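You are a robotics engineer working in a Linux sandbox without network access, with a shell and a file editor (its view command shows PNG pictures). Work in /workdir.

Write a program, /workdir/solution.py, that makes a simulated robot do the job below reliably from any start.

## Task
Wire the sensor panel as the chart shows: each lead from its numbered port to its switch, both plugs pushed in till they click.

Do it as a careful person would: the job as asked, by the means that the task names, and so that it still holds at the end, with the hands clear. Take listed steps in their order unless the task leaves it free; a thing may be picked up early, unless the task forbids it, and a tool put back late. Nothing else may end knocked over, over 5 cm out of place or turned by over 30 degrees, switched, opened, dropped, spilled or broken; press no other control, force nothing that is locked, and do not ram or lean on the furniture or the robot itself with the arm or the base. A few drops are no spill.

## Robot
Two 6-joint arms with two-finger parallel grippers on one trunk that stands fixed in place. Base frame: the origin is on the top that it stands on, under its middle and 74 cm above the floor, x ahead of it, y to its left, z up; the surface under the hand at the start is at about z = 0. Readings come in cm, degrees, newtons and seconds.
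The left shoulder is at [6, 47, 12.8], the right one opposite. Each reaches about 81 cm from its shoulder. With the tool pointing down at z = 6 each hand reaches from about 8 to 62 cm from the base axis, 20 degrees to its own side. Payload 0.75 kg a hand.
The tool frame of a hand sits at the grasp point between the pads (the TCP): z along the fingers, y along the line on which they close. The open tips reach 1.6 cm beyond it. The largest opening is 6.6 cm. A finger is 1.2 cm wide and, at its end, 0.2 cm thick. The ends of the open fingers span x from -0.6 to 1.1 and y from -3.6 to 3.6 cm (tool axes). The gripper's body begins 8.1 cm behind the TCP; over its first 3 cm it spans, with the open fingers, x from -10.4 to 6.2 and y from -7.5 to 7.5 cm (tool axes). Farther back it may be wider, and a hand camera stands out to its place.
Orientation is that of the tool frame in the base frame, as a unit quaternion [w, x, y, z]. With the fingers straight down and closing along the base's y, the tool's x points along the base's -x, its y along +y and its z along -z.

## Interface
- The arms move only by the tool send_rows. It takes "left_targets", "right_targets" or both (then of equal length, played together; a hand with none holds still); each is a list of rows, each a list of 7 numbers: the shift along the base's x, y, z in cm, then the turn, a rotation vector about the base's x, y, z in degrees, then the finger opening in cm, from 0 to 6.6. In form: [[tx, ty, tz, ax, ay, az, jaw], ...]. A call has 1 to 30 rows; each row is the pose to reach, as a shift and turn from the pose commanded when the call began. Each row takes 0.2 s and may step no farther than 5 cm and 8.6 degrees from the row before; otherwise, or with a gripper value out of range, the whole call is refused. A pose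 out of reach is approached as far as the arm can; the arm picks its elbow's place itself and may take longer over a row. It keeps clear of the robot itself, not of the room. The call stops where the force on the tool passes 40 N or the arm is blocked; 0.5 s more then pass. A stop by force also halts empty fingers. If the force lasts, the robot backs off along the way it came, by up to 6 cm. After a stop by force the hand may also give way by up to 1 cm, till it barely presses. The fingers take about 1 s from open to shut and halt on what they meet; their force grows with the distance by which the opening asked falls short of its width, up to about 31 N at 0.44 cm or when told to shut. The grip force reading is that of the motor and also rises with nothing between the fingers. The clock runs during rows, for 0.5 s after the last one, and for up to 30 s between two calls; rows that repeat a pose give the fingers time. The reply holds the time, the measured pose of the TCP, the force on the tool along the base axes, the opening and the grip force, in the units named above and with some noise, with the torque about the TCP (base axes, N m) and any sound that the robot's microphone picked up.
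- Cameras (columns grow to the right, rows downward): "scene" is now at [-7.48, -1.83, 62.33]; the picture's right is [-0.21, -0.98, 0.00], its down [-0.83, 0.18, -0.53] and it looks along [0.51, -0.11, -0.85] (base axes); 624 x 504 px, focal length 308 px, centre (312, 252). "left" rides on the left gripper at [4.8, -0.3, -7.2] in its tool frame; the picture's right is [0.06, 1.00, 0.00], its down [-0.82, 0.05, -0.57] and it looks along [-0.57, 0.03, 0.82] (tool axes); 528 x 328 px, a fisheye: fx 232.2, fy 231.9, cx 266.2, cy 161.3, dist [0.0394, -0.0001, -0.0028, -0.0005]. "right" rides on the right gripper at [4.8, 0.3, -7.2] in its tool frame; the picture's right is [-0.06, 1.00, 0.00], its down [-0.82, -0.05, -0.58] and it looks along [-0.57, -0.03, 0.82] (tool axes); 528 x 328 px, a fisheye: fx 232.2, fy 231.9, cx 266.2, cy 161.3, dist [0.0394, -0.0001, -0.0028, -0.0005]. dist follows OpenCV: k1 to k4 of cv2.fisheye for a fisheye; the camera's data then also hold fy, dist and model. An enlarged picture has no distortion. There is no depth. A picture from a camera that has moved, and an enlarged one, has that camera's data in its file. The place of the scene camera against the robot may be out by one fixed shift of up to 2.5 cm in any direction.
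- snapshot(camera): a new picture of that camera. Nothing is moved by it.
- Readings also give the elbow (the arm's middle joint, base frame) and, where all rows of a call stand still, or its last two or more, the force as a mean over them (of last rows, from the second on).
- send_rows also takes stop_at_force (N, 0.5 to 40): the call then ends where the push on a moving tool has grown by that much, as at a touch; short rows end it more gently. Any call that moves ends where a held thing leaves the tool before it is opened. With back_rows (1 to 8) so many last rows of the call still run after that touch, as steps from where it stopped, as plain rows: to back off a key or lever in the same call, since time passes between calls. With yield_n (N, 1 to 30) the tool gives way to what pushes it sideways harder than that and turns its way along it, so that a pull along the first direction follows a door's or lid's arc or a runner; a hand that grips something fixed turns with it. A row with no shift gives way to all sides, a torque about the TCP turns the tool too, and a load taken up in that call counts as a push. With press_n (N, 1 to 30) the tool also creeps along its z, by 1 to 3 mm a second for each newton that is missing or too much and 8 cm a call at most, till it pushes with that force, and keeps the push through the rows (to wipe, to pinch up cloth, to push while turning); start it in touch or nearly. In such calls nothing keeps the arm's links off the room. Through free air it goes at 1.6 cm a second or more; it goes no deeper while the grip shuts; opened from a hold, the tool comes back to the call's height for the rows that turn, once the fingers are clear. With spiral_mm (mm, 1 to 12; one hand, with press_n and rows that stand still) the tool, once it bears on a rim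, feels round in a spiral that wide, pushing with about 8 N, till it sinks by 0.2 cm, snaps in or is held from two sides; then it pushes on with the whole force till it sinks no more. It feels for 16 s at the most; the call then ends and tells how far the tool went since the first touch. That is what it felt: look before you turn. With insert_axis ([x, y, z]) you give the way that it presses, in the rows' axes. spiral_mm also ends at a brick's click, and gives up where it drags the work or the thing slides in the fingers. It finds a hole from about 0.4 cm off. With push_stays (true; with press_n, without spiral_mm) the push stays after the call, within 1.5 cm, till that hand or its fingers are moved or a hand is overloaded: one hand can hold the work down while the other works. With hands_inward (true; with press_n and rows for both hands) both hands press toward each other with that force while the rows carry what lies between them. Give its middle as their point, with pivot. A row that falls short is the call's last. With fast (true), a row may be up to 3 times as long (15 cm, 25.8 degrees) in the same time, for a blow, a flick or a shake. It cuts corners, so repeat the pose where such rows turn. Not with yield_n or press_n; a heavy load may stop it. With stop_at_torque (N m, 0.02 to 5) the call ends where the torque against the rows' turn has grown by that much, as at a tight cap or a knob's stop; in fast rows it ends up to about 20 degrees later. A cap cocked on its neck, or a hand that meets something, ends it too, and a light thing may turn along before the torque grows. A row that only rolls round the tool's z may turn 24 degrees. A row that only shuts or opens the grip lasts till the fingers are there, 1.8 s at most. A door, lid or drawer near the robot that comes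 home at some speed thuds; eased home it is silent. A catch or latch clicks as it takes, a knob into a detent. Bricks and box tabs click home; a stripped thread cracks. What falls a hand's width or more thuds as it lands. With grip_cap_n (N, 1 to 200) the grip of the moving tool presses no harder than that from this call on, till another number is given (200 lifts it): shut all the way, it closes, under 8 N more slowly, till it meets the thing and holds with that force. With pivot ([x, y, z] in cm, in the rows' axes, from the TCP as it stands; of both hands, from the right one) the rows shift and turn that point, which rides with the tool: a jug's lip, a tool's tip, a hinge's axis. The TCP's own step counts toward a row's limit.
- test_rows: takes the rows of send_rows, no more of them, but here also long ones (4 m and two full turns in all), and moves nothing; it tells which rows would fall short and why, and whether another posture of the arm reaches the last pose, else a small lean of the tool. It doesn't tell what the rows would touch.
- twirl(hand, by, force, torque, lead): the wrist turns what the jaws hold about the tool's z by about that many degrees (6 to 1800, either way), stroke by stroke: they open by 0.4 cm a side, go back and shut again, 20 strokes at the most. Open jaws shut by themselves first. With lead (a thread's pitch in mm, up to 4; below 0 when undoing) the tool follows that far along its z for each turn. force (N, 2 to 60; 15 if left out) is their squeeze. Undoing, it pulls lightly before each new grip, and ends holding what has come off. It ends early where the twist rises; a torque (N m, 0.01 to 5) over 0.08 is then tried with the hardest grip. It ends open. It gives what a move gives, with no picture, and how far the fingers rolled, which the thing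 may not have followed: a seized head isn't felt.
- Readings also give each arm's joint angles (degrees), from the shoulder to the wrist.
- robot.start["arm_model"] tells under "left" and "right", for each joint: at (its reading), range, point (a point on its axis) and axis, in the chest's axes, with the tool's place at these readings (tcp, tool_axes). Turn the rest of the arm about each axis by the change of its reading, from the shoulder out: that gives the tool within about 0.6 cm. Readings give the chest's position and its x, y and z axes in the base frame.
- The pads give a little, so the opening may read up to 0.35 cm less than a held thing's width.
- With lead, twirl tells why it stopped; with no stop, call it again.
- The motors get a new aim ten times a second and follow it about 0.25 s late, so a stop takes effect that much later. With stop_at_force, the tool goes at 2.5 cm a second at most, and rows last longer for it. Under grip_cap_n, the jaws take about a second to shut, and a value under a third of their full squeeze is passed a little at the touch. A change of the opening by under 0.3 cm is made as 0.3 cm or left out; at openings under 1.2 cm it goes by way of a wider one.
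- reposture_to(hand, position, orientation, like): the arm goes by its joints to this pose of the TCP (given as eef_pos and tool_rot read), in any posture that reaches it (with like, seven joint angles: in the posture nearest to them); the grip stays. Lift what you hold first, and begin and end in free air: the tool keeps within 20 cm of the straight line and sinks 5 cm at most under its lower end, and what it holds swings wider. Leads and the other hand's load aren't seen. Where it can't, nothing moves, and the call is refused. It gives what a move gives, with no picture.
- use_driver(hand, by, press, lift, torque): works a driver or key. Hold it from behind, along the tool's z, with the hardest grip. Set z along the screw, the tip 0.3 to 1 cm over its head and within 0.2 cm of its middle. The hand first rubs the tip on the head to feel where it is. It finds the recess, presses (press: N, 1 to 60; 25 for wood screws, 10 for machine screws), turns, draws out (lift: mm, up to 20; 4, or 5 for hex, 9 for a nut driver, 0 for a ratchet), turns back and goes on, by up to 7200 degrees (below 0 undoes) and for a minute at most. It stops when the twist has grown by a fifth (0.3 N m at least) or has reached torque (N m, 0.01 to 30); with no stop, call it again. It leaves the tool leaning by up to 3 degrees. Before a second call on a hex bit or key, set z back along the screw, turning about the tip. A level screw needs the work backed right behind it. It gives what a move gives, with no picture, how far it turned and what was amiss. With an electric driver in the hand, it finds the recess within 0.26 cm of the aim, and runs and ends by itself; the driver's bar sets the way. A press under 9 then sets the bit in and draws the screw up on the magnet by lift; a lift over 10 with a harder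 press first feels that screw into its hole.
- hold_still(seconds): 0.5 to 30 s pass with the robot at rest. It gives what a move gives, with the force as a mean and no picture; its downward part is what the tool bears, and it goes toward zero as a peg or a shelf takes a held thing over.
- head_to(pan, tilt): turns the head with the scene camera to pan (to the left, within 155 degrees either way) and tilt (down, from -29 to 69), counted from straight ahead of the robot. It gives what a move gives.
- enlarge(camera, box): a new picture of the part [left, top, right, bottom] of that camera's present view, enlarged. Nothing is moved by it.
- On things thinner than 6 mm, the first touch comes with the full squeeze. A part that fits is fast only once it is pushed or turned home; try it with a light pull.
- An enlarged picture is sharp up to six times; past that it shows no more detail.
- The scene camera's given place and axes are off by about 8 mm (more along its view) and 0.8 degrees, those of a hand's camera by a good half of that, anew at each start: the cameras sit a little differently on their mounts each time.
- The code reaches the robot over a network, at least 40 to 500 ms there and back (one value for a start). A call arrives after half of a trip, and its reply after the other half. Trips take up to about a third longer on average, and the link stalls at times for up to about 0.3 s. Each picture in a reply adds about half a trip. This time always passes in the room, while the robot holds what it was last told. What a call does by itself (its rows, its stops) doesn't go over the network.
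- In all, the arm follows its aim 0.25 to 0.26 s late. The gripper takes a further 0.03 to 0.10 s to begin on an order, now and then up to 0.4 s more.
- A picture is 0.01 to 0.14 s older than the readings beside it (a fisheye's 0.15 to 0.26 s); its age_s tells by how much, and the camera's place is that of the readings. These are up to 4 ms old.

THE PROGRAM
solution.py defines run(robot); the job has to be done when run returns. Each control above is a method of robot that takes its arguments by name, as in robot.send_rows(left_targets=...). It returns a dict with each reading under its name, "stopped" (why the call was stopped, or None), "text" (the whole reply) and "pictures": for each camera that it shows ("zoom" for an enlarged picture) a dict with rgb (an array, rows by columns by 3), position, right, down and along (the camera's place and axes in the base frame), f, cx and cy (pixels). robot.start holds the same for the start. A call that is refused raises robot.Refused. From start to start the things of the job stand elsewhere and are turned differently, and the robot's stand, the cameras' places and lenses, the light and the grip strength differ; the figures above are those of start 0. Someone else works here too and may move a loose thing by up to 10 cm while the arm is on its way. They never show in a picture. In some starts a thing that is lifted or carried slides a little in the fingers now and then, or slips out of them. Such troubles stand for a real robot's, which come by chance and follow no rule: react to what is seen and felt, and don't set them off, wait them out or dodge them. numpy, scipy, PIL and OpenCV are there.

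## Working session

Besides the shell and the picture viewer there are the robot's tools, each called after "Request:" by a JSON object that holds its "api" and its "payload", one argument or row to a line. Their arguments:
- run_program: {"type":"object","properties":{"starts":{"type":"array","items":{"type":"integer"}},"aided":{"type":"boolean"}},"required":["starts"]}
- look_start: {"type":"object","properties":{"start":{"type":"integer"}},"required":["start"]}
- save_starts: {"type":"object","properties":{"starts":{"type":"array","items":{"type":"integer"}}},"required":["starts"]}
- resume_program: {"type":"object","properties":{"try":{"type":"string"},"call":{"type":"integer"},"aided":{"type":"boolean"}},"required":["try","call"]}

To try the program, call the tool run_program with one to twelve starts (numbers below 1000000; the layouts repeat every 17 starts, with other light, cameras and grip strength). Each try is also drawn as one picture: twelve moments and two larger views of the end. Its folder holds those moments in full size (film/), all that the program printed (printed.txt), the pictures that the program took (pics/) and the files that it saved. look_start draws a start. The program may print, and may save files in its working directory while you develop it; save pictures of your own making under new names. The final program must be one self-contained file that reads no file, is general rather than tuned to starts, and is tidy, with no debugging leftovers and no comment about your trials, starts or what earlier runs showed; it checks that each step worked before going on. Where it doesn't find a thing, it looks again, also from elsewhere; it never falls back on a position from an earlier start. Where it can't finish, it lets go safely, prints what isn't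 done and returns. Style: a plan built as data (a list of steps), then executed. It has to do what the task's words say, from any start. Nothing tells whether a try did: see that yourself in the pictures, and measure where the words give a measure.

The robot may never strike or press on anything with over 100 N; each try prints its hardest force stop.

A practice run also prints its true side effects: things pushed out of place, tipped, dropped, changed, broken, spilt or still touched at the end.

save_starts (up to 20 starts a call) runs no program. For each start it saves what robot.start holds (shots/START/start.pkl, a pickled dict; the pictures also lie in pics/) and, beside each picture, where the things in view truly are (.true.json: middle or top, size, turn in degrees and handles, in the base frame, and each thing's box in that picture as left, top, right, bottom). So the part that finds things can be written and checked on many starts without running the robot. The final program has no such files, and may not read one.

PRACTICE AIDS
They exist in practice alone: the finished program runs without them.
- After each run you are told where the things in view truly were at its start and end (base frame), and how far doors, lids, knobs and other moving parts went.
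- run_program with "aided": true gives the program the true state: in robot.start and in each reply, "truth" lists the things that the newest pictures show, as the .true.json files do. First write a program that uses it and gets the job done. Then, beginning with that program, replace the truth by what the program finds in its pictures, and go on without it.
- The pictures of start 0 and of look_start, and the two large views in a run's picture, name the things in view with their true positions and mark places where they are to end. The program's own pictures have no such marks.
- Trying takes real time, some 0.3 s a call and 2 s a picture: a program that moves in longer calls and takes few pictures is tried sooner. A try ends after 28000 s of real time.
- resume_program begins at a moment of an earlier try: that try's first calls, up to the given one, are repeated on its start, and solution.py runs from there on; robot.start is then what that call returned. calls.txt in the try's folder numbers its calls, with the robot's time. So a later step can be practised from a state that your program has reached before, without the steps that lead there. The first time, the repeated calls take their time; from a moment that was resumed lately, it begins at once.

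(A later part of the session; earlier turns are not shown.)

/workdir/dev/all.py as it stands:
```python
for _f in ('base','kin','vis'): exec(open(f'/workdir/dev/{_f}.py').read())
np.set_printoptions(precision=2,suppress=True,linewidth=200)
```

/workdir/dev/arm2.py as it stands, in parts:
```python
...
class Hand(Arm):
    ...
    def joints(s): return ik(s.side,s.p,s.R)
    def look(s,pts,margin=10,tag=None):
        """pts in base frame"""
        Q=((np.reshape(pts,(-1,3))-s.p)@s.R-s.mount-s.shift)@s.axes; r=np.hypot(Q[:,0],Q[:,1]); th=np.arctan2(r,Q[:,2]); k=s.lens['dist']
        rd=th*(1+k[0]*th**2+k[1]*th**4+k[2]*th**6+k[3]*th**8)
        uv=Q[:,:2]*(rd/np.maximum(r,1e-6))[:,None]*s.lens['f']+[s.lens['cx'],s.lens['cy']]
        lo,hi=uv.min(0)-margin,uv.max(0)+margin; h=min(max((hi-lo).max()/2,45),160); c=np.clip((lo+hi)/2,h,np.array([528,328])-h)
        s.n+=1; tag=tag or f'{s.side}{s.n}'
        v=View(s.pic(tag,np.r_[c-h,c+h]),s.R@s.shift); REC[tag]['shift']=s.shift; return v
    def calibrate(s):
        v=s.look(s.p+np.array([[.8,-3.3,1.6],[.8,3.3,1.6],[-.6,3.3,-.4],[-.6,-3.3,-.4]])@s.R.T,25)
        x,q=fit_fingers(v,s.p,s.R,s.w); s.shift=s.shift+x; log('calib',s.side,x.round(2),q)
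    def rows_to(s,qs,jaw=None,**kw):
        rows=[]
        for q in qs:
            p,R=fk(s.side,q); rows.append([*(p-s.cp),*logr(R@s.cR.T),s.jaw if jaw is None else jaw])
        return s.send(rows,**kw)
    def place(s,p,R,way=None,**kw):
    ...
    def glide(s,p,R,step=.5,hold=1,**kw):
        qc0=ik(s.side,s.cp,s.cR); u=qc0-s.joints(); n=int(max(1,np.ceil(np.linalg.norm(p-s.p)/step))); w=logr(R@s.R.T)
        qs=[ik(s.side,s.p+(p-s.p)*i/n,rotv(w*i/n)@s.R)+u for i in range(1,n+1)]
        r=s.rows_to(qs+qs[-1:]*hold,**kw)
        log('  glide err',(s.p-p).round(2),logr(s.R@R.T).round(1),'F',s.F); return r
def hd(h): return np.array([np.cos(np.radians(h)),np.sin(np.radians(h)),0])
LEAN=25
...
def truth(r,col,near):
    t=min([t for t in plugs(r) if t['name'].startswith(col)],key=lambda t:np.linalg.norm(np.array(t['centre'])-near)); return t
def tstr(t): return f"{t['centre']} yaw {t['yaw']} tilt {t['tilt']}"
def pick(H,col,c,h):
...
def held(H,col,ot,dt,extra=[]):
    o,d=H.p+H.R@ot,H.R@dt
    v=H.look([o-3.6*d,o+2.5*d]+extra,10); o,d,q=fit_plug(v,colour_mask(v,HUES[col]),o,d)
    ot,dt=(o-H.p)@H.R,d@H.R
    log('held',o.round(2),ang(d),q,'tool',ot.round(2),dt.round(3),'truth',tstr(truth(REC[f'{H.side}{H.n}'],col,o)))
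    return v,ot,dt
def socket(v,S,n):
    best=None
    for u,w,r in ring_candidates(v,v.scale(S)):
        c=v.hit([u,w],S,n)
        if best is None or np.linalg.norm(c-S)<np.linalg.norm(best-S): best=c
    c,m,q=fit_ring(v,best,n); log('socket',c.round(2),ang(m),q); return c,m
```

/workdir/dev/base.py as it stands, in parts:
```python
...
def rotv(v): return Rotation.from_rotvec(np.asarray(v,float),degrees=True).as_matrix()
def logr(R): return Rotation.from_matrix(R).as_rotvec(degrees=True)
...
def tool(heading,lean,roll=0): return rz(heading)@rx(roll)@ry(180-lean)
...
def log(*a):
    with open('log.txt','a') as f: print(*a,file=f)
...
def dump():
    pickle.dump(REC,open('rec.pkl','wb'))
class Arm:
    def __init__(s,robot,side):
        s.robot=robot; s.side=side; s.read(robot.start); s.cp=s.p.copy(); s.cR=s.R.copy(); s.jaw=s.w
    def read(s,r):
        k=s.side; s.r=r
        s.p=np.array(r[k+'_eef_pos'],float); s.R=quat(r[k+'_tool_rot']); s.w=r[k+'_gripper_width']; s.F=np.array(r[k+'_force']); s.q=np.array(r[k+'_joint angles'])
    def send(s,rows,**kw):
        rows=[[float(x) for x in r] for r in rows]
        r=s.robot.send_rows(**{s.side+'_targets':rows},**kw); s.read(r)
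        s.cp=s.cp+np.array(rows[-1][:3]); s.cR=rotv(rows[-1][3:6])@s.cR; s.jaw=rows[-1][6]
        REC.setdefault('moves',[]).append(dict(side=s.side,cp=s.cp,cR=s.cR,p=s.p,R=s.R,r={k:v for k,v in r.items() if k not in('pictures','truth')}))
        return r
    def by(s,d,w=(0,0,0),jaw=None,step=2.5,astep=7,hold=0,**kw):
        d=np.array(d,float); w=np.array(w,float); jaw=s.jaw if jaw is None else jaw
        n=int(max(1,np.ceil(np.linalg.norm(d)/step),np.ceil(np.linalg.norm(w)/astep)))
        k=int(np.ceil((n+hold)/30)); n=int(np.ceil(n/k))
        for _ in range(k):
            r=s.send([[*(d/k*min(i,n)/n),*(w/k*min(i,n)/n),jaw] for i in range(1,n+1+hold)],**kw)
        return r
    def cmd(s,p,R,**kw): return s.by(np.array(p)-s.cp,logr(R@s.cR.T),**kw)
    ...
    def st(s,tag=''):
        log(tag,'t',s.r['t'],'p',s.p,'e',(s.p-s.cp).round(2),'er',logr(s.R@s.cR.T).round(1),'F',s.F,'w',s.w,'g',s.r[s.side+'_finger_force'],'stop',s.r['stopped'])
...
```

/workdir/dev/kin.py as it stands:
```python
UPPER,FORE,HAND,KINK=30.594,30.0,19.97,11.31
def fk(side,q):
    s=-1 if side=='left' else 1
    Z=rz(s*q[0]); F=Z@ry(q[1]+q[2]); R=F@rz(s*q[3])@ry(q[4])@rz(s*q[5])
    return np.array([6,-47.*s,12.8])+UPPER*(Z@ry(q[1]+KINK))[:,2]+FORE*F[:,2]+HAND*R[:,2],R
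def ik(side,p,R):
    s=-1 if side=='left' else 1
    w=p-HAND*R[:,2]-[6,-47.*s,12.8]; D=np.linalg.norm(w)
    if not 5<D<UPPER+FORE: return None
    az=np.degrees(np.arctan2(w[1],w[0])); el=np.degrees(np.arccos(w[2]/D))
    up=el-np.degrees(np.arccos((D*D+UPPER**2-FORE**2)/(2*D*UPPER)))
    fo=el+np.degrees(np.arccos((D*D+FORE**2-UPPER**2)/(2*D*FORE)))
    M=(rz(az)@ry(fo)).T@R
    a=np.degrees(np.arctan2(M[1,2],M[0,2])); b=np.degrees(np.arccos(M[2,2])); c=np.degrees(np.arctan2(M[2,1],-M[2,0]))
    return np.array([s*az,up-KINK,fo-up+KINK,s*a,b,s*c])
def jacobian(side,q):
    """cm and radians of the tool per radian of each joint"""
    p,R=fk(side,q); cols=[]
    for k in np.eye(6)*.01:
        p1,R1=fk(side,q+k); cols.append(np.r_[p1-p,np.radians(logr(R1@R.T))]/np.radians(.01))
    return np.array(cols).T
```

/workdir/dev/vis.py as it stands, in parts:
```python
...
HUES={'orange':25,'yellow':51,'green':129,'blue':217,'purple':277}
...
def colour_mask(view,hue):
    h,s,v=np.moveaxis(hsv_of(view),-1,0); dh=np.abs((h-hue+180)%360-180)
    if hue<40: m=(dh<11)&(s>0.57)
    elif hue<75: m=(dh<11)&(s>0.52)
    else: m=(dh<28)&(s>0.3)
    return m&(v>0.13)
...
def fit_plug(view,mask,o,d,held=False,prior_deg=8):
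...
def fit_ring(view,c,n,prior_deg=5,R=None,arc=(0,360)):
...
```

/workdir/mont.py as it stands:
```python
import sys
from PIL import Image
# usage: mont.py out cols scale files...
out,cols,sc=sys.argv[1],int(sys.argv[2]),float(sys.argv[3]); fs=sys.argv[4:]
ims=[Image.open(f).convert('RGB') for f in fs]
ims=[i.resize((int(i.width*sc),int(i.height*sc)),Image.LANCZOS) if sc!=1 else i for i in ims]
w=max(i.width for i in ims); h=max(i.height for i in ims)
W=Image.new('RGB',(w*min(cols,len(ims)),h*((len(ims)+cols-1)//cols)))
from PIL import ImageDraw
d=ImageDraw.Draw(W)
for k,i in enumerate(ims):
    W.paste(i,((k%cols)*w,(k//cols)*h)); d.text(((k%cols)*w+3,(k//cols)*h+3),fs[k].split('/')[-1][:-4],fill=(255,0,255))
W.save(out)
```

```bash
cd /workdir; cat dev/vis.py; cat dev/arm2.py; cat dev/e2.py
```

```text
from scipy import ndimage
HUES={'orange':25,'yellow':51,'green':129,'blue':217,'purple':277}
class View:
    """A distortion-free picture with its camera; axes has the columns right, down, along."""
    def __init__(s,pic,shift=0):
        s.rgb=pic['rgb']; s.f=float(pic['f']); s.c=np.array([pic['cx'],pic['cy']],float)-0.5
        s.pos=np.array(pic['position'],float)+shift
        s.axes=Rotation.from_matrix(np.array([pic['right'],pic['down'],pic['along']],float).T).as_matrix()
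        s.h,s.w=s.rgb.shape[:2]
        s.smooth=cv2.GaussianBlur(s.rgb.astype(np.float32),(0,0),0.8)
    def px(s,P):
        Q=(np.asarray(P)-s.pos)@s.axes
        return s.c+s.f*Q[...,:2]/np.maximum(Q[...,2:],0.1)
    def ray(s,uv):
        n=(np.asarray(uv,float)-s.c)/s.f
        return unit(np.concatenate([n,np.ones_like(n[...,:1])],-1)@s.axes.T)
    def hit(s,uv,point,normal=(0,0,1.)):
        r=s.ray(uv); return s.pos+r*(((np.asarray(point)-s.pos)@normal)/(r@normal))[...,None]
    def scale(s,P): return s.f/((np.asarray(P)-s.pos)@s.axes[:,2])
    def inside(s,uv,m=2): return (uv[...,0]>m)&(uv[...,0]<s.w-1-m)&(uv[...,1]>m)&(uv[...,1]<s.h-1-m)
def sample(img,uv):
    uv=np.asarray(uv,np.float32); flat=uv.reshape(-1,2); n=len(flat); pad=np.zeros((-n%512,2),np.float32)
    m=np.concatenate([flat,pad]).reshape(-1,512,2)
    out=cv2.remap(img,m,None,cv2.INTER_LINEAR,borderMode=cv2.BORDER_REPLICATE)
    return out.reshape((-1,)+img.shape[2:])[:n].reshape(uv.shape[:-1]+img.shape[2:])
def hsv_of(view): return cv2.cvtColor(view.smooth/255,cv2.COLOR_RGB2HSV)
def colour_mask(view,hue):
    h,s,v=np.moveaxis(hsv_of(view),-1,0); dh=np.abs((h-hue+180)%360-180)
    if hue<40: m=(dh<11)&(s>0.57)
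    elif hue<75: m=(dh<11)&(s>0.52)
    else: m=(dh<28)&(s>0.3)
    return m&(v>0.13)
def across(d):
    a=unit(np.cross([0,0,1.],d)); return a,np.cross(d,a)
BODY_R,BODY_L,COL_R,COL_L,PIN_R,PIN_L,CONE_L,CONE_R0,CONE_R1=0.7,2.5,0.76,1.1,0.38,1.2,1.0,0.5,0.33
def plug_points(cam,o,d,s,r,phi):
    """phi in degrees from the side that faces the camera; nan-free; |phi|=999 is the outline"""
    t=cam-o; u=t-(t@d)*d; rho=np.linalg.norm(u); u=u/rho; v=np.cross(d,u)
    ph=np.where(np.abs(phi)>900,np.sign(phi)*np.arccos(np.minimum(r/rho,1)),np.radians(phi))
    rad=np.cos(ph)[:,None]*u+np.sin(ph)[:,None]*v
    P=o+s[:,None]*d+r[:,None]*rad
    T=np.where((np.abs(phi)>900)[:,None],d,np.cross(d,rad))
    return P,T,rad
def edge_table(parts):
    rows=[]
    for name,s,r,phi in parts:
        s,r,phi=np.broadcast_arrays(np.atleast_1d(s),r,phi); rows+=[(name,a,b,c) for a,b,c in zip(s,r,phi)]
    return np.array([x[0] for x in rows]),*(np.array([x[i] for x in rows],float) for i in (1,2,3))
DIM=dict(rj=.687,lb=2.43,ch=.068,ri=.665,rc0=.508,lc=.965,rc1=.33,lk=.994,rk=.74,lp=2.1,rp=.383)
def plug_edges(held=False,D=DIM):
    L=np.linspace; near=L(-60,60,13); far=np.r_[L(95,122,5),L(-122,-95,5)]; lb=D['lb']; end=-lb-D['lc']
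    side=np.r_[L(-2.35,-2.05,4),L(-.25,-.1,2)] if held else L(-2.35,-.15,12)
    t=L(.35,.9,6); cone=(-lb-t*D['lc'],D['rc0']+t*(D['rc1']-D['rc0']))
    return edge_table([('side',side,.7,999),('side',side,.7,-999),('joint',0,D['rj'],L(-70,70,21)),
      ('far',-lb+D['ch'],.7,far),('cone',*cone,999),('cone',*cone,-999),('step',end,D['rc1'],np.r_[L(100,118,3),L(-118,-100,3)]),
      ('rim',-lb+D['ch'],.7,near),('rim2',-lb,D['ri'],near),('base',-lb,D['rc0'],near),('end',end,D['rc1'],near[::2]),
      ('collar',D['lk'],D['rk'],near),('pin',D['lp'],D['rp'],L(-55,55,9))])
def draw(view,pts,col=(255,0,255),im=None,k=2):
    if im is None: im=cv2.resize(view.rgb,None,fx=k,fy=k,interpolation=cv2.INTER_CUBIC)
    for p in np.reshape(pts,(-1,2)): cv2.circle(im,tuple(np.round(((p+.5)*k-.5)*8).astype(int).tolist()),10,col,-1,cv2.LINE_AA,3)
    return im
def save(n,im): cv2.imwrite(n,im[...,::-1])
def find_edges(view,uv,nrm,reach,img=None,sign=None):
    t=np.arange(-reach,reach+.01,.5); img=view.smooth if img is None else img
    tan=nrm[:,::-1]*[1,-1]
    prof=sum(sample(img,uv[:,None]+t[:,None]*nrm[:,None]+k*tan[:,None]) for k in (-1,0,1))/3
    g=prof[:,2:]-prof[:,:-2]
    g=np.linalg.norm(g,axis=-1) if g.ndim==3 else g*sign
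    i=np.clip(np.argmax(g*np.exp(-.5*(t[1:-1]/reach)**2),1),1,g.shape[1]-2); k=np.arange(len(uv))
    a,b,c=g[k,i-1],g[k,i],g[k,i+1]
    off=t[i+1]+.5*np.clip(.5*(a-c)/np.minimum(a-2*b+c,-1e-6),-1,1)
    return uv+off[:,None]*nrm,b
def normals(view,P,T):
    uv=view.px(P); t=unit(view.px(P+.01*T)-uv); return uv,t[:,::-1]*[1,-1]
def sdf(mask):
    m=mask.astype(np.uint8)
    a=cv2.distanceTransform(m,cv2.DIST_L2,5); b=cv2.distanceTransform(1-m,cv2.DIST_L2,5)
    return cv2.GaussianBlur(np.where(m>0,.5-a,b-.5).astype(np.float32),(0,0),.8)
def bilinear(img,uv): return ndimage.map_coordinates(img,[uv[:,1],uv[:,0]],order=1,mode='nearest')
def fit_plug(view,mask,o,d,held=False,prior_deg=8):
    name,s,r,phi=plug_edges(held); D=sdf(mask); a,b=across(d); sc=view.scale(o)
    pose=lambda x:(o+x[:3],unit(d+x[3]*a+x[4]*b))
    outline=np.isin(name,['side','joint','far','cone','step'])
    def pixels(x,k=slice(None)): return view.px(plug_points(view.pos,*pose(x),s[k],r[k],phi[k])[0])
    def off_mask(x):
        uv=pixels(x,outline)
        return np.r_[bilinear(D,uv)*view.inside(uv),x[4]/np.radians(prior_deg),x[:3]*.3]
    x=np.zeros(5)
    for f in (.3*sc,.08*sc,1.): x=least_squares(off_mask,x,loss='cauchy',f_scale=max(f,1.),x_scale=[1,1,1,.3,.3],max_nfev=25).x
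    x1=x.copy(); best=None
    for tilt in np.radians([0,-2,2,-4,4]):
        x=x1+[0,0,0,0,tilt]
        for reach in (3,2,2):
            P,T,_=plug_points(view.pos,*pose(x),s,r,phi); uv,n=normals(view,P,T); e,g=find_edges(view,uv,n,reach)
            w=np.clip(g/np.where(outline,8,4),0,1)*view.inside(uv); miss=np.sum((uv-e)*n,1)
            J=np.stack([np.sum((pixels(x+1e-4*k)-uv)*n,1)/1e-4 for k in np.eye(5)],1); dx=np.zeros(5)
            for _ in range(5):
                W=w/(1+((miss+J@dx)/.5)**2); dx=-np.linalg.solve(J.T@(W[:,None]*J)+np.eye(5),J.T@(W*miss))
            x=x+dx; miss=miss+J@dx
        score=np.mean(w/(1+(miss/.6)**2))
        if best is None or score>best[0]: best=score,x; view.dbg=(pixels(x),e,name,miss,pose(x1),n,w)
    return *pose(best[1]),best[0]
RING_R,LAMP_H=.96,4.2
def ring_candidates(view,px_per_cm):
    """dark holes inside a pale ring: (u,v,radius)"""
    pale=view.smooth.min(-1); grey=view.smooth.max(-1); out=[]
    for rel in (.35,.5,.65):
        k=int(px_per_cm*1.3)|1
        closed=cv2.morphologyEx(grey,cv2.MORPH_CLOSE,cv2.getStructuringElement(cv2.MORPH_ELLIPSE,(k,k)))
        cs,_=cv2.findContours((grey<rel*closed).astype(np.uint8),cv2.RETR_EXTERNAL,cv2.CHAIN_APPROX_NONE)
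        for c in cs:
            if len(c)<10: continue
            (u,v),(a,b),ang=cv2.fitEllipse(c); A=cv2.contourArea(c)
            if not(.55<max(a,b)/px_per_cm/.8<1.5 and min(a,b)>.45*max(a,b) and abs(A/(np.pi*a*b/4)-1)<.08): continue
            if all(np.hypot(u-p[0],v-p[1])>a/2 for p in out): out.append((u,v,max(a,b)/2))
    return out
def fit_ring(view,c,n,prior_deg=5,R=None,arc=(0,360)):
    R=R or RING_R
    a,b=across(n); t=np.radians(np.arange(*arc,5.))[:,None]; x=np.zeros(5)
    def pts(x):
        m=unit(n+x[3]*a+x[4]*b); u,v=across(m)
        return c+x[:3]+R*(np.cos(t)*u+np.sin(t)*v),np.cos(t)*v-np.sin(t)*u,m
    sc=view.scale(c)
    for reach in (.2*sc,.08*sc,2.5):
        P,T,_=pts(x); uv,nn=normals(view,P,T); e,g=find_edges(view,uv,nn,max(reach,2.5)); w=np.clip(g/5,0,1)*view.inside(uv)
        f=least_squares(lambda x:np.r_[w*np.sum((view.px(pts(x)[0])-e)*nn,1),x[3:]/np.radians(prior_deg)*.3],x,loss='cauchy',f_scale=max(reach/6,.4)); x=f.x
    view.dbg=(view.px(pts(x)[0]),e,f.fun[:-2])
    return c+x[:3],pts(x)[2],np.mean((np.abs(f.fun[:-2])<.8)&(w>.3))
def ang(d): return np.round([np.degrees(np.arctan2(d[1],d[0])),np.degrees(np.arcsin(d[2]))],1)

def fit_fingers(view,p,R,width):
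    """shift of the camera in tool axes that puts the fingers' edges where the picture has them"""
    t=np.linspace(.15,.85,8)[:,None]; k=np.linspace(.08,1,14)[:,None]
    A,B,C=np.array([.8,0,1.6]),np.array([-.22,0,1.6]),np.array([-.59,0,-.4])
    one=np.r_[A+t*(B-A),B+k*(C-B)]; tan=np.r_[t*0+unit(B-A),k*0+unit(C-B)]
    y=np.array([0,width/2,0]); P=np.r_[one+y,one-y]; T=np.r_[tan,tan]
    grey=view.smooth.max(-1); lo,hi=np.percentile(grey,[4,70]); D=sdf(grey<lo+.45*(hi-lo))
    at=lambda x:p+(P-x)@R.T
    x=np.zeros(3)
    for f in (20,5,1): x=least_squares(lambda x:np.r_[bilinear(D,view.px(at(x))),x],x,loss='cauchy',f_scale=f).x
    uv,n=normals(view,at(x),T@R.T); e,g=find_edges(view,uv,n,3)
    f=least_squares(lambda x:np.sum((view.px(at(x))-e)*n,1),x,loss='cauchy',f_scale=.5)
    view.dbg=(view.px(at(f.x)),f.fun)
    return f.x,np.mean(np.abs(f.fun)<1)
BAND=np.array([.5,1.8,1.1,.5,.6,.5])
class Hand(Arm):
    def __init__(s,robot,side):
        super().__init__(robot,side); pic=robot.start['pictures'][side]; s.lens=pic; s.shift=np.zeros(3)
        v=View(pic); s.mount=(v.pos-s.p)@s.R; s.axes=s.R.T@v.axes; s.sig=None; s.n=0
    def joints(s): return ik(s.side,s.p,s.R)
    def look(s,pts,margin=10,tag=None):
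        """pts in base frame"""
        Q=((np.reshape(pts,(-1,3))-s.p)@s.R-s.mount-s.shift)@s.axes; r=np.hypot(Q[:,0],Q[:,1]); th=np.arctan2(r,Q[:,2]); k=s.lens['dist']
        rd=th*(1+k[0]*th**2+k[1]*th**4+k[2]*th**6+k[3]*th**8)
        uv=Q[:,:2]*(rd/np.maximum(r,1e-6))[:,None]*s.lens['f']+[s.lens['cx'],s.lens['cy']]
        lo,hi=uv.min(0)-margin,uv.max(0)+margin; h=min(max((hi-lo).max()/2,45),160); c=np.clip((lo+hi)/2,h,np.array([528,328])-h)
        s.n+=1; tag=tag or f'{s.side}{s.n}'
        v=View(s.pic(tag,np.r_[c-h,c+h]),s.R@s.shift); REC[tag]['shift']=s.shift; return v
    def calibrate(s):
        v=s.look(s.p+np.array([[.8,-3.3,1.6],[.8,3.3,1.6],[-.6,3.3,-.4],[-.6,-3.3,-.4]])@s.R.T,25)
        x,q=fit_fingers(v,s.p,s.R,s.w); s.shift=s.shift+x; log('calib',s.side,x.round(2),q)
    def rows_to(s,qs,jaw=None,**kw):
        rows=[]
        for q in qs:
            p,R=fk(s.side,q); rows.append([*(p-s.cp),*logr(R@s.cR.T),s.jaw if jaw is None else jaw])
        return s.send(rows,**kw)
    def place(s,p,R,way=None,**kw):
        qt=ik(s.side,p,R); q=s.joints(); qc0=ik(s.side,s.cp,s.cR); u=qc0-q
        if way is not None:
            sig=np.where(ik(s.side,p+.3*np.array(way),R)>qt,1,-1)
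            u=u+(sig-(s.sig if s.sig is not None else 0))*BAND/2; s.sig=sig
        qc=qt+u; back=qc-s.sig*(BAND+.4)*((qt-q)*s.sig<.3+(BAND if way is not None else 0))
        n=int(max(1,np.ceil(np.abs(back-qc0).max()/2.5)))
        qs=[qc0+(back-qc0)*i/n for i in range(1,n+1)]+[back]+[back+(qc-back)*t for t in (.45,.8,1,1)]
        s.rows_to(qs,**kw)
        log('  place err',(s.p-p).round(2),logr(s.R@R.T).round(1),'u',(qc-s.joints()).round(2),'sig',s.sig,'F',s.F)
    def glide(s,p,R,step=.5,hold=1,**kw):
        qc0=ik(s.side,s.cp,s.cR); u=qc0-s.joints(); n=int(max(1,np.ceil(np.linalg.norm(p-s.p)/step))); w=logr(R@s.R.T)
        qs=[ik(s.side,s.p+(p-s.p)*i/n,rotv(w*i/n)@s.R)+u for i in range(1,n+1)]
        r=s.rows_to(qs+qs[-1:]*hold,**kw)
        log('  glide err',(s.p-p).round(2),logr(s.R@R.T).round(1),'F',s.F); return r
def hd(h): return np.array([np.cos(np.radians(h)),np.sin(np.radians(h)),0])
LEAN=25
def blob_fit(v,hue,d,z=.7):
    m=colour_mask(v,hue)
    dt=cv2.distanceTransform(np.pad(m,1).astype(np.uint8),cv2.DIST_L2,5)[1:-1,1:-1]; ys,xs=np.nonzero(dt>.9*dt.max())
    c=v.pos+v.ray([xs.mean(),ys.mean()])*v.f*.7/dt.max()
    return fit_plug(v,m,c+1.6*d,d)
def truth(r,col,near):
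    t=min([t for t in plugs(r) if t['name'].startswith(col)],key=lambda t:np.linalg.norm(np.array(t['centre'])-near)); return t
def tstr(t): return f"{t['centre']} yaw {t['yaw']} tilt {t['tilt']}"
def pick(H,col,c,h):
    d=hd(h); o=c+.6*d; R=tool(h,LEAN)
    H.cmd(o+[0,0,14],R,jaw=3.2); H.cmd(o-1.3*d+[0,0,5],R); H.sig=None
    H.place(o-1.3*d+[0,0,4],R,way=[0,0,-1])
    for i in range(2):
        v=H.look([o-4.5*d,o+2.5*d],25); o,d,q=blob_fit(v,HUES[col],d); log('plug',o.round(2),ang(d),q)
        h=ang(d)[0]; R=tool(h,LEAN); G=o-1.3*hd(h)+[0,0,1.79-.7+.08]
        if i==0: H.place(G+[0,0,2],R)
    H.place(G+[0,0,1.5],R); H.glide(G,R); H.st('down')
    v=H.look([o-4*d,o+2.5*d],15); o,d,q=blob_fit(v,HUES[col],d); log('plug',o.round(2),ang(d),q,'tool',((o-H.p)@H.R).round(2))
    H.by([0,0,0],jaw=0); H.st('shut')
    v=H.look([o-4*d,o+2.5*d],15); o,d,q=fit_plug(v,colour_mask(v,HUES[col]),o,d); log('plug',o.round(2),ang(d),q,'tool',((o-H.p)@H.R).round(2),(d@H.R).round(3))
    ot,dt=(o-H.p)@H.R,d@H.R
    H.by([0,0,8]); H.st('lift')
    return ot,dt
def held(H,col,ot,dt,extra=[]):
    o,d=H.p+H.R@ot,H.R@dt
    v=H.look([o-3.6*d,o+2.5*d]+extra,10); o,d,q=fit_plug(v,colour_mask(v,HUES[col]),o,d)
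    ot,dt=(o-H.p)@H.R,d@H.R
    log('held',o.round(2),ang(d),q,'tool',ot.round(2),dt.round(3),'truth',tstr(truth(REC[f'{H.side}{H.n}'],col,o)))
    return v,ot,dt
def socket(v,S,n):
    best=None
    for u,w,r in ring_candidates(v,v.scale(S)):
        c=v.hit([u,w],S,n)
        if best is None or np.linalg.norm(c-S)<np.linalg.norm(best-S): best=c
    c,m,q=fit_ring(v,best,n); log('socket',c.round(2),ang(m),q); return c,m
def run(robot):
  try:
    L=Hand(robot,'left'); L.calibrate()
    ot,dt=pick(L,'orange',np.array([31,25.5,.7]),93)
    v,ot,dt=held(L,'orange',ot,dt)
    S=np.array([40,7.3,4.3]); n=hd(0); R=tool(0,LEAN)
    L.cmd(S-8*n+[0,0,7],R); L.cmd(S-7*n+[0,0,1.3],R); L.sig=None
    L.place(S-6.5*n+[0,0,1.3],R,way=n)
    way=hd(0)
    for i,gap in enumerate((3,1,.7,.7)):
        v,ot,dt=held(L,'orange',ot,dt,[S+[0,0,2]])
        if i<2: S,n=socket(v,S,n)
        else: S,m,q=fit_ring(v,S,n,.1,arc=(0,181)); log('half',S.round(2),q)
        d=L.R@dt; ax=np.cross(d,n); R=rotv(np.degrees(ax))@L.R if i<2 else R
        tip=L.p+L.R@(ot+2.3*dt); log('tip-S',(tip-S).round(2))
        if i<3: L.place(S-gap*way-2.3*n-R@ot,R)
    n=way
    z=robot.enlarge(camera='scene',box=[180,185,280,265])
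    L.glide(L.p+n*.9,L.R,step=.3)
    for i in range(10):
        r=L.by(n*.3,hold=1); L.st('push'); log('   ',[l for l in r['text'].split('\n') if 'sound' in l or 'hear' in l or 'click' in l], tstr(truth(r,'orange',S)))
        if i%3==2: v,ot,dt=held(L,'orange',ot,dt,[S+[0,0,5]])
        if 'click' in r['text']: log(r['text']); break
    v,ot,dt=held(L,'orange',ot,dt,[S+[0,0,5]])
    L.by(-n*.5,jaw=2.4); L.by(-n*2+[0,0,4]); L.st('off')
    L.look([S-4*n,S+[0,0,5]]); L.by([-8,15,15]); z=robot.enlarge(camera='scene',box=[150,150,350,310])
  finally: dump()
```

View /workdir/start0/pics/000_scene.png

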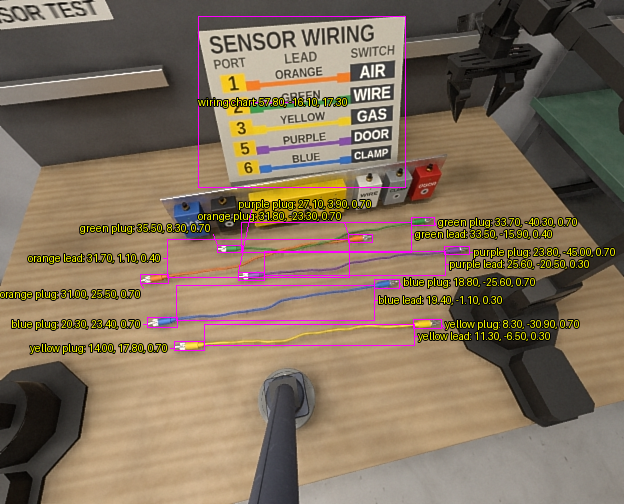

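```bash
cd /workdir; cat runs/005_start0/log.txt | cut -c1-220; ls runs/005_start0 runs/005_start0/pics; cat runs/005_start0/calls.txt | head -80
```

```text
calib left [-0.68  0.23 -0.1 ] 1.0
  place err [-0.22  0.2  -0.84] [0.8 0.8 0.2] u [-0.4  -0.17  0.84  0.04 -1.73  0.25] sig [-1  1  1 -1 -1  1] F [ 0.7 -0.6  2.4]
plug [30.43 25.98  0.9 ] [91.  -3.9] 0.84
  place err [-0.05  0.01  0.01] [ 0.1 -0.3 -0.1] u [-0.58 -0.04  0.63  0.28 -1.62 -0.06] sig [-1  1  1 -1 -1  1] F [ 0.3 -0.5  2.1]
plug [30.42 26.05  0.84] [90.5 -3.6] 0.88
  place err [-0.05  0.07 -0.19] [0.  0.3 0.2] u [-0.42 -0.26  0.54  0.01 -1.5   0.01] sig [-1  1  1 -1 -1  1] F [-0.9  0.   1.1]
  glide err [0.15 0.04 0.24] [-0.  -0.2  0.4] F [ 1.2 -1.5  2.4]
down t 14.1 p [30.58 24.79  2.25] e [-0.09  0.03  0.44] er [1.1 0.3 0.3] F [ 1.2 -1.5  2.4] w 3.2 g 0.1 stop None
plug [30.44 25.78  1.21] [93.2 15.3] 0.33 tool [-0.46  0.13  1.36]
shut t 15.8 p [30.6  24.77  2.22] e [-0.07  0.01  0.41] er [ 1.2  0.1 -0. ] F [ 0.9 -0.6  4.5] w 1.29 g 30.8 stop None
plug [30.44 26.07  0.96] [91.8  9.7] 0.39 tool [-0.64  0.16  1.7 ] [-0.963  0.02   0.267]
lift t 17.8 p [30.42 25.05  9.11] e [-0.25  0.29 -0.7 ] er [ 2.6  1.1 -0.1] F [-0.2 -0.2 -5.1] w 1.29 g 31.2 stop None
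held [30.21 26.46  7.82] [90.5  0.9] 0.53 tool [-0.69  0.19  1.79] [-0.902  0.     0.431] truth [30.7, 25.9, 7.7] yaw 12.0 tilt 92
  place err [ 0.15  0.19 -1.  ] [ 0.5  0.2 -0.1] u [-0.53  0.16 -0.95  1.15 -0.3  -0.9 ] sig [-1  1 -1  1 -1 -1] F [-3.6  6.2  0.1]
held [34.87  7.51  3.37] [ 0.4 -6.2] 0.63 tool [-0.59  0.01  1.63] [-0.857  0.009  0.516] truth [34.7, 7.0, 3.2] yaw -83.0 tilt 91
socket [40.37  7.62  4.47] [ 0.7 -2.1] 1.0
tip-S [-3.22 -0.09 -1.35]
  place err [-0.01  0.15  0.03] [0.3 0.  0.2] u [-0.52  0.22 -0.99  1.15 -0.67 -0.91] sig [-1  1 -1  1 -1 -1] F [-3.5  6.3  0.8]
held [35.23  7.75  4.46] [0.5 0.7] 0.68 tool [-0.67  0.    1.82] [-0.881  0.003  0.473] truth [34.9, 7.2, 4.4] yaw -57.0 tilt 95
socket [40.34  7.65  4.41] [ 0.6 -1.9] 0.9305555555555556
tip-S [-2.81  0.12  0.07]
  place err [-0.1  -0.06 -0.06] [0.1 0.3 0.1] u [-0.58  0.06 -0.75  0.77 -0.96 -0.72] sig [-1  1 -1  1 -1 -1] F [-4.8  6.2  0.8]
held [36.93  7.58  4.42] [ 0.9 -2.3] 0.78 tool [-0.67  0.01  1.82] [-0.88   0.007  0.475] truth [36.6, 7.1, 4.3] yaw -73.0 tilt 92
half [40.2   7.58  4.45] 1.0
tip-S [-0.98  0.04 -0.12]
  place err [-0.13 -0.06  0.08] [-0.2 -0.3 -0. ] u [-0.81  0.28 -1.02  1.07 -0.75 -1.22] sig [-1  1 -1  1 -1 -1] F [-6.2  7.9  2.9]
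held [37.08  7.47  4.71] [1.2 2.8] 0.81 tool [-0.71 -0.    1.73] [-0.915  0.015  0.404] truth [36.7, 7.0, 4.6] yaw -50.0 tilt 98
half [40.2   7.58  4.43] 1.0
tip-S [-0.81 -0.06  0.39]
  glide err [-0.76 -0.12 -0.45] [-0.   0.7  0.7] F [-12.1  12.8   1.7]
push t 36.9 p [35.87  7.33  5.36] e [-1.6   0.23 -0.79] er [1.3 0.6 0.9] F [-12.9  14.5   1.2] w 1.33 g 31.5 stop None
    [] [36.8, 6.9, 4.2] yaw -38.0 tilt 107
push t 38.0 p [36.01  7.34  5.2 ] e [-1.76  0.24 -0.95] er [1.3 1.  0.7] F [-14.2  16.3   1.5] w 1.33 g 30.8 stop None
    [] [37.0, 6.9, 4.1] yaw -36.0 tilt 110
push t 39.2 p [36.1   7.31  5.08] e [-1.97  0.21 -1.07] er [1.4 1.3 1. ] F [-16.2  16.7   0. ] w 1.33 g 31.1 stop None
    [] [37.0, 6.9, 3.9] yaw -34.0 tilt 112
held [37.39  7.4   4.14] [ 2.8 17.7] 0.82 tool [-0.77  0.05  1.4 ] [-0.991  0.031  0.127] truth [37.0, 6.9, 3.9] yaw -34.0 tilt 112
push t 40.7 p [36.15  7.3   4.92] e [-2.22  0.2  -1.23] er [1.4 1.5 1. ] F [-18.   16.6  -1.1] w 1.33 g 31.0 stop None
    [] [37.0, 6.9, 3.8] yaw -33.0 tilt 115
push t 41.8 p [36.23  7.28  4.78] e [-2.44  0.18 -1.37] er [1.6 1.9 1. ] F [-18.9  18.6  -1.3] w 1.33 g 30.8 stop None
    [] [37.1, 6.9, 3.7] yaw -31.0 tilt 118
push t 43.2 p [36.37  7.27  4.58] e [-2.6   0.17 -1.57] er [1.8 2.1 0.8] F [-18.7  17.   -1.8] w 1.33 g 30.6 stop None
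    [] [37.1, 6.8, 3.6] yaw -30.0 tilt 121
held [37.52  7.35  3.86] [ 4.  23.3] 0.73 tool [-0.76  0.04  1.14] [-0.998  0.055  0.018] truth [37.2, 6.8, 3.6] yaw -30.0 tilt 121
push t 44.7 p [36.56  7.22  4.39] e [-2.71  0.12 -1.76] er [1.9 2.3 0.9] F [-19.1  18.7  -3.7] w 1.36 g 30.9 stop None
    [] [37.3, 6.8, 3.4] yaw -31.0 tilt 126
push t 45.9 p [36.58  7.19  4.39] e [-2.99  0.09 -1.76] er [1.7 2.4 1. ] F [-21.9  20.7  -3.1] w 1.36 g 30.8 stop None
    [] [37.3, 6.8, 3.4] yaw -31.0 tilt 126
push t 47.0 p [36.66  7.15  4.42] e [-3.21  0.05 -1.73] er [2.  2.6 0.9] F [-23.2  23.3  -0.8] w 1.39 g 31.3 stop None
    [] [37.3, 6.8, 3.4] yaw -31.0 tilt 127
held [37.71  7.28  3.69] [ 5.8 32.1] 0.69 tool [-0.67  0.09  1.09] [-0.986  0.082 -0.146] truth [37.3, 6.8, 3.4] yaw -31.0 tilt 127
push t 48.8 p [36.89  7.12  4.4 ] e [-3.28  0.02 -1.75] er [1.9 2.8 1.2] F [-25.6  25.3  -1.1] w 1.39 g 30.8 stop None
    [] [37.3, 6.7, 3.4] yaw -33.0 tilt 126
held [37.69  7.26  3.74] [ 7.3 33.5] 0.68 tool [-0.47  0.1   0.92] [-0.98   0.098 -0.172] truth [37.3, 6.7, 3.4] yaw -33.0 tilt 126
off t 51.8 p [37.46  7.53  8.55] e [-0.21  0.43 -1.6 ] er [ 2.2  0.4 -0.1] F [ 0.7 -0.5 -3.7] w 2.38 g 0.0 stop None
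runs/005_start0:
calls.txt
film
film.png
log.txt
pics
printed.txt
rec.pkl
solution.py

runs/005_start0/pics:
000_left.json
000_left.png
000_right.json
000_right.png
000_scene.json
000_scene.png
001_zoom.json
001_zoom.png
006_zoom.json
006_zoom.png
008_zoom.json
008_zoom.png
012_zoom.json
012_zoom.png
014_zoom.json
014_zoom.png
017_zoom.json
017_zoom.png
022_zoom.json
022_zoom.png
025_zoom.json
025_zoom.png
027_zoom.json
027_zoom.png
030_zoom.json
030_zoom.png
031_zoom.json
031_zoom.png
037_zoom.json
037_zoom.png
041_zoom.json
041_zoom.png
046_zoom.json
046_zoom.png
048_zoom.json
048_zoom.png
052_zoom.json
052_zoom.png
054_zoom.json
054_zoom.png
1 0.1 s enlarge
2 3.8 s send_rows
3 5.4 s send_rows
4 7.5 s send_rows
5 7.8 s enlarge
6 10.2 s send_rows
7 10.4 s enlarge
8 12.5 s send_rows
9 14.1 s send_rows
10 14.3 s enlarge
11 15.8 s send_rows
12 16.1 s enlarge
13 17.8 s send_rows
14 18.0 s enlarge
15 21.6 s send_rows
16 22.9 s send_rows
17 24.8 s send_rows
18 25.1 s enlarge
19 27.9 s send_rows
20 28.1 s enlarge
21 31.0 s send_rows
22 31.3 s enlarge
23 33.4 s send_rows
24 33.6 s enlarge
25 34.1 s enlarge
26 35.7 s send_rows
27 36.9 s send_rows
28 38.0 s send_rows
29 39.2 s send_rows
30 39.4 s enlarge
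31 40.7 s send_rows
32 41.8 s send_rows
33 43.2 s send_rows
34 43.4 s enlarge
35 44.7 s send_rows
36 45.9 s send_rows
37 47.0 s send_rows
38 47.4 s enlarge
39 48.8 s send_rows
40 49.0 s enlarge
41 50.6 s send_rows
42 51.8 s send_rows
43 52.0 s enlarge
44 54.9 s send_rows
45 55.1 s enlarge
```

```bash
cd /workdir; cd runs/005_start0/pics; python3 ../../../mont.py ../../../v/a.png 3 0.8 022_zoom.png 025_zoom.png 027_zoom.png 030_zoom.png 037_zoom.png 052_zoom.png; python3 -c "
import json;print(json.load(open('025_zoom.json')))
import cv2;print(cv2.imread('025_zoom.png').shape)"
```

```text
{'position': [26.12, 7.21, 9.61], 'right': [-0.0564, 0.9983, -0.0142], 'down': [0.4365, 0.0375, 0.8989], 'along': [0.8979, 0.0444, -0.4379], 'f': 714.7, 'cx': 279.1, 'cy': 345.3, 'age_s': 0.245}
(528, 528, 3)
```

View /workdir/v/a.png

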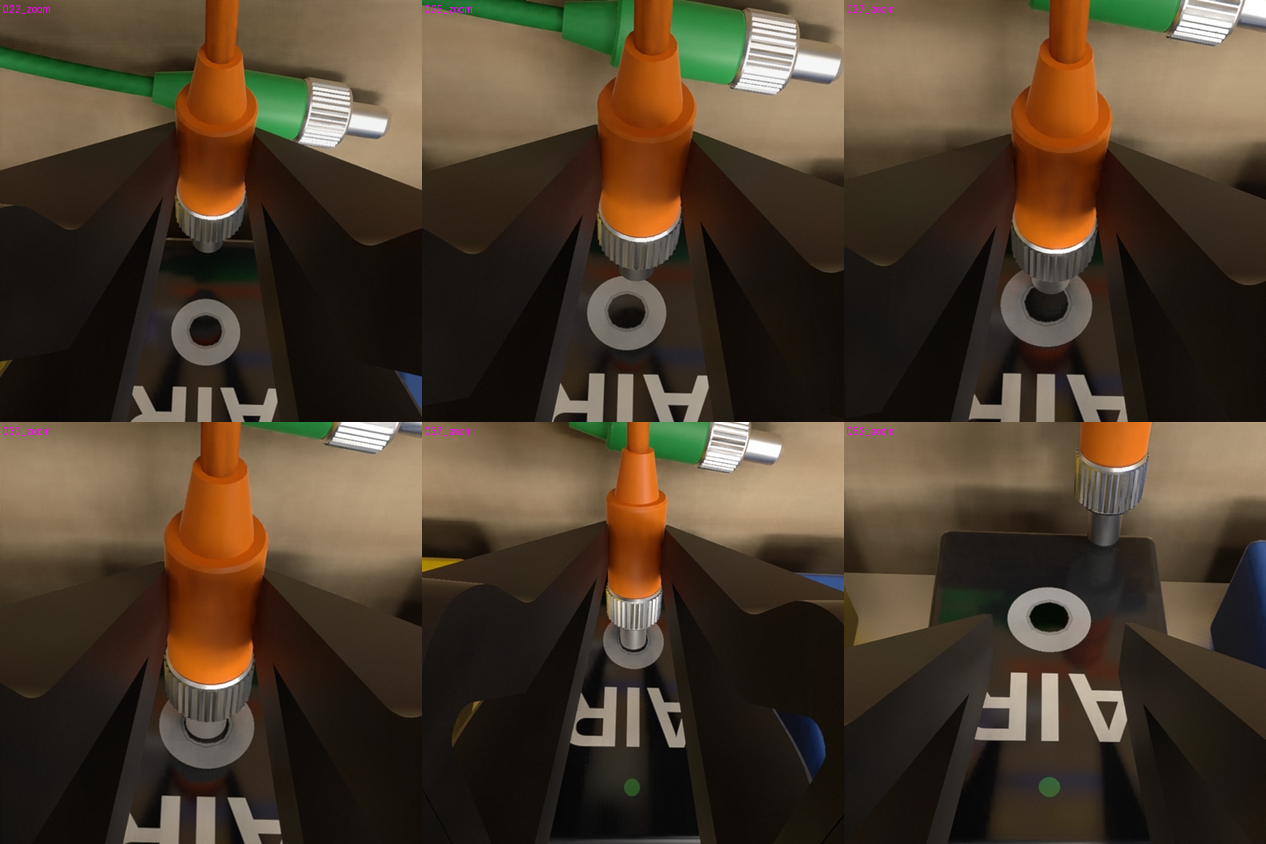

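```bash
cd /workdir; python3 -c "
import pickle
R=pickle.load(open('runs/005_start0/rec.pkl','rb'))
m=R['moves'][17]; print(m['r']['text']); print(m['r'].keys())
R=pickle.load(open('runs/009_start0/rec.pkl','rb'))
for m in R['moves']:
    if m['r']['stopped']: print(m['r']['text'])
"; cat dev/t_k.py | head -60
```

```text
exec(open('dev/all.py').read())
import glob
for d in sorted(glob.glob('runs/*'))[-1:]:
  M=pickle.load(open(d+'/rec.pkl','rb'))['moves'][:-1]
  U=[];T=[]
  for m in M:
    k=m['side']; q=ik(k,m['p'],m['R']); U.append(ik(k,m['cp'],m['cR'])-q); J=jacobian(k,q)
    T.append(J[:3].T@m['r'][k+'_mean force']/100+J[3:].T@m['r'][k+'_moment'])
  U=np.array(U);T=np.array(T); print(d)
  for j in range(6):
    k,b=np.polyfit(U[:,j],T[:,j],1); print(j,'K %.2f Nm/deg  zero at u=%.2f  r %.2f range u %.2f %.2f'%(-k,-b/k,np.corrcoef(U[:,j],T[:,j])[0,1],U[:,j].min(),U[:,j].max()))Traceback (most recent call last):
  File "<string>", line 4, in <module>
    m=R['moves'][17]; print(m['r']['text']); print(m['r'].keys())
      ~^^^^^^^^^
KeyError: 'moves'
```

```bash
cd /workdir; python3 -c "
import pickle
R=pickle.load(open('runs/009_start0/rec.pkl','rb'))
m=R['moves'][3]; print(m['r']['text']); print(m['r'].keys())
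for m in R['moves']:
    if m['r']['stopped']: print(m['r']['text'])
"; python3 dev/t_k.py
```

```text
t: 8.0
left_eef_pos: [43.31, 51.9, 7.19]
left_tool_rot: [0.192, -0.332, 0.92, 0.086]
left_force: [0.5, 0.0, -3.8]
left_mean force: [0.72, -0.59, -3.44]
left_moment: [-0.01, 0.16, 0.11]
left_gripper_width: 6.6
left_finger_force: 0.2
left_joint angles: [1.4, 1.7, 0.0, 123.3, -26.5, 40.6, 59.2]
left_elbow: [12.81, 46.81, 42.62]
right_eef_pos: [39.94, -44.9, 26.72]
right_tool_rot: [-0.007, -0.001, 1.0, 0.001]
right_force: [0.9, 0.7, 1.0]
right_mean force: [1.11, 0.42, 1.14]
right_moment: [-0.07, 0.11, -0.04]
right_gripper_width: 6.6
right_finger_force: 0.0
right_joint angles: [3.5, -2.8, 0.0, 85.9, 0.1, 97.7, 3.4]
right_elbow: [10.51, -46.69, 43.08]
left joints allow a turn about the tool's z of: [230.0, -110.0]
chest position: [0.01, 0.0, 12.79]
chest axes: [[1.0, 0.0, 0.0], [0.0, 1.0, 0.0], [0.0, 0.0, 1.0]]
head pan, tilt: [-12.2, 58.3]
dict_keys(['stopped', 'text', 't', 'left_eef_pos', 'left_tool_rot', 'left_force', 'left_mean force', 'left_moment', 'left_gripper_width', 'left_finger_force', 'left_joint angles', 'left_elbow', 'right_eef_pos', 'right_tool_rot', 'right_force', 'right_mean force', 'right_moment', 'right_gripper_width', 'right_finger_force', 'right_joint angles', 'right_elbow', "left joints allow a turn about the tool's z of", 'chest position', 'chest axes', 'head pan, tilt'])
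t: 37.0
left_eef_pos: [29.8, 46.85, 26.13]
left_tool_rot: [0.003, -0.001, 1.0, 0.002]
left_force: [0.0, 0.0, 1.6]
left_moment: [0.08, 0.07, 0.0]
left_gripper_width: 6.6
left_finger_force: 0.1
left_joint angles: [0.6, -22.8, 0.0, 106.4, -0.3, 96.1, 0.6]
left_elbow: [-0.09, 47.13, 42.79]
right_eef_pos: [41.27, -51.6, 10.93]
right_tool_rot: [0.167, 0.281, 0.942, -0.071]
right_force: [3.1, -0.7, -3.2]
right_moment: [-0.06, -0.11, 0.08]
right_gripper_width: 6.6
right_finger_force: 0.0
right_joint angles: [-0.1, -5.5, 0.0, 122.5, -17.7, 47.9, 43.3]
right_elbow: [9.11, -46.97, 43.21]
right joints allow a turn about the tool's z of: [130.0, -220.0]
chest position: [0.01, 0.0, 12.79]
chest axes: [[1.0, 0.0, 0.0], [0.0, 1.0, 0.0], [0.0, 0.0, 1.0]]
head pan, tilt: [-12.2, 58.3]
stops so far: 1, the hardest at 40 N
stopped in row 7 (right hand): the force on the tool passed its limit at 40 N (the readings are from after the stop); the commanded pose is now the measured oneTraceback (most recent call last):
  File "/workdir/dev/t_k.py", line 4, in <module>
    M=pickle.load(open(d+'/rec.pkl','rb'))['moves'][:-1]
      ~~~~~~~~~~~~~~~~~~~~~~~~~~~~~~~~~~~~^^^^^^^^^
KeyError: 'moves'
```

```bash
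cd /workdir; python3 - <<'E'
s=open('dev/base.py').read()
s=s.replace("s.cR=s.R.copy(); s.jaw=s.w\n","s.cR=s.R.copy(); s.jaw=min(s.w,6.6)\n")
s=s.replace("s.jaw=rows[-1][6]\n","s.jaw=rows[-1][6]\n        if r['stopped']: log('STOP',r['text'].split('\\n')[-1]); s.cp,s.cR=s.p.copy(),s.R.copy()\n")
open('dev/base.py','w').write(s)
s=open('dev/arm2.py').read()
s=s.replace("o,d,q=fit_plug(v,colour_mask(v,HUES[col]),o,d)","o,d,q=fit_plug(v,colour_mask(v,HUES[col]),o,d,held=True)")
open('dev/arm2.py','w').write(s)
E
cat > dev/e5.py <<'E'
K=np.array([1.1,2.5,4.1,.45,1.25,.18])
def extra(r): return [l for l in r['text'].split('\n') if not l.startswith(('left','right','t:','chest','head'))]
def run(robot):
  try:
    L=Hand(robot,'left'); L.calibrate()
    ot,dt=pick(L,'orange',np.array([31,25.5,.7]),93)
    v,ot,dt=held(L,'orange',ot,dt)
    S=np.array([39.6,7.3,4.5]); n=hd(0); R=tool(0,LEAN)
    L.cmd(S-8*n+[0,0,7],R); L.cmd(S-7.5*n+[0,0,1.8],R); L.sig=None
    L.place(S-7*n+[0,0,1.8],R,way=n)
    way=hd(0)
    for i,gap in enumerate((2.5,1,.6,.6)):
        v,ot,dt=held(L,'orange',ot,dt,[S+[0,0,2]])
        if i<2: S,n=socket(v,S,n)
        else: S,m,q=fit_ring(v,S,n,.1,arc=(0,181)); log('half',S.round(2),q)
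        d=L.R@dt; ax=np.cross(d,n); R=rotv(np.degrees(ax))@L.R if i<2 else R
        tip=L.p+L.R@(ot+2.22*dt); log('tip-S',(tip-S).round(2))
        if i<3: L.place(S-gap*way-R@(ot+2.22*dt),R)
    n=way
    p0=L.p+(S-tip); R=L.R; u0=ik('left',L.cp,L.cR)-L.joints()
    L.glide(p0+n*.3,R,step=.2); L.st('in'); log('depth',(L.p-p0).round(2))
    v,ot,dt=held(L,'orange',ot,dt,[S+[0,0,5]])
    corr=np.zeros(6); arm=R@(ot-1.3*dt)
    for F in (0,0,2,4,6,8,10,12,14,16,18,20,22,24,26,28):
        s=(L.p-p0)@n; ql=ik('left',p0+s*n,R); corr-=.5*(L.joints()-ql)
        ff=jacobian('left',ql).T@np.r_[F*n,np.cross(arm,F*n)]/100/K
        qc=ik('left',p0+(s+.2)*n,R)+u0+ff+corr; q0=ik('left',L.cp,L.cR)
        r=L.rows_to([(qc+q0)/2,qc,qc]); log('F',F,'depth',(L.p-p0).round(2),logr(L.R@R.T).round(1),'F',L.F,'corr',corr.round(1),extra(r),tstr(truth(r,'orange',S)))
        if 'click' in r['text']: break
    v,ot,dt=held(L,'orange',ot,dt,[S+[0,0,5]])
    qc=L.joints()+u0*.5; q0=ik('left',L.cp,L.cR); L.rows_to([(qc+q0)/2,qc,qc]); L.st('relax')
    v,ot,dt=held(L,'orange',ot,dt,[S+[0,0,5]])
    L.by([0,0,0],jaw=2.4); L.by(-n*1+[0,0,4]); L.st('off')
    L.look([S-4*n,S+[0,0,5]]); L.by([-8,15,15]); z=robot.enlarge(camera='scene',box=[170,170,290,270])
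  finally: dump()
E
./mk base.py kin.py vis.py arm2.py e5.py
```

```text
(no output)
```

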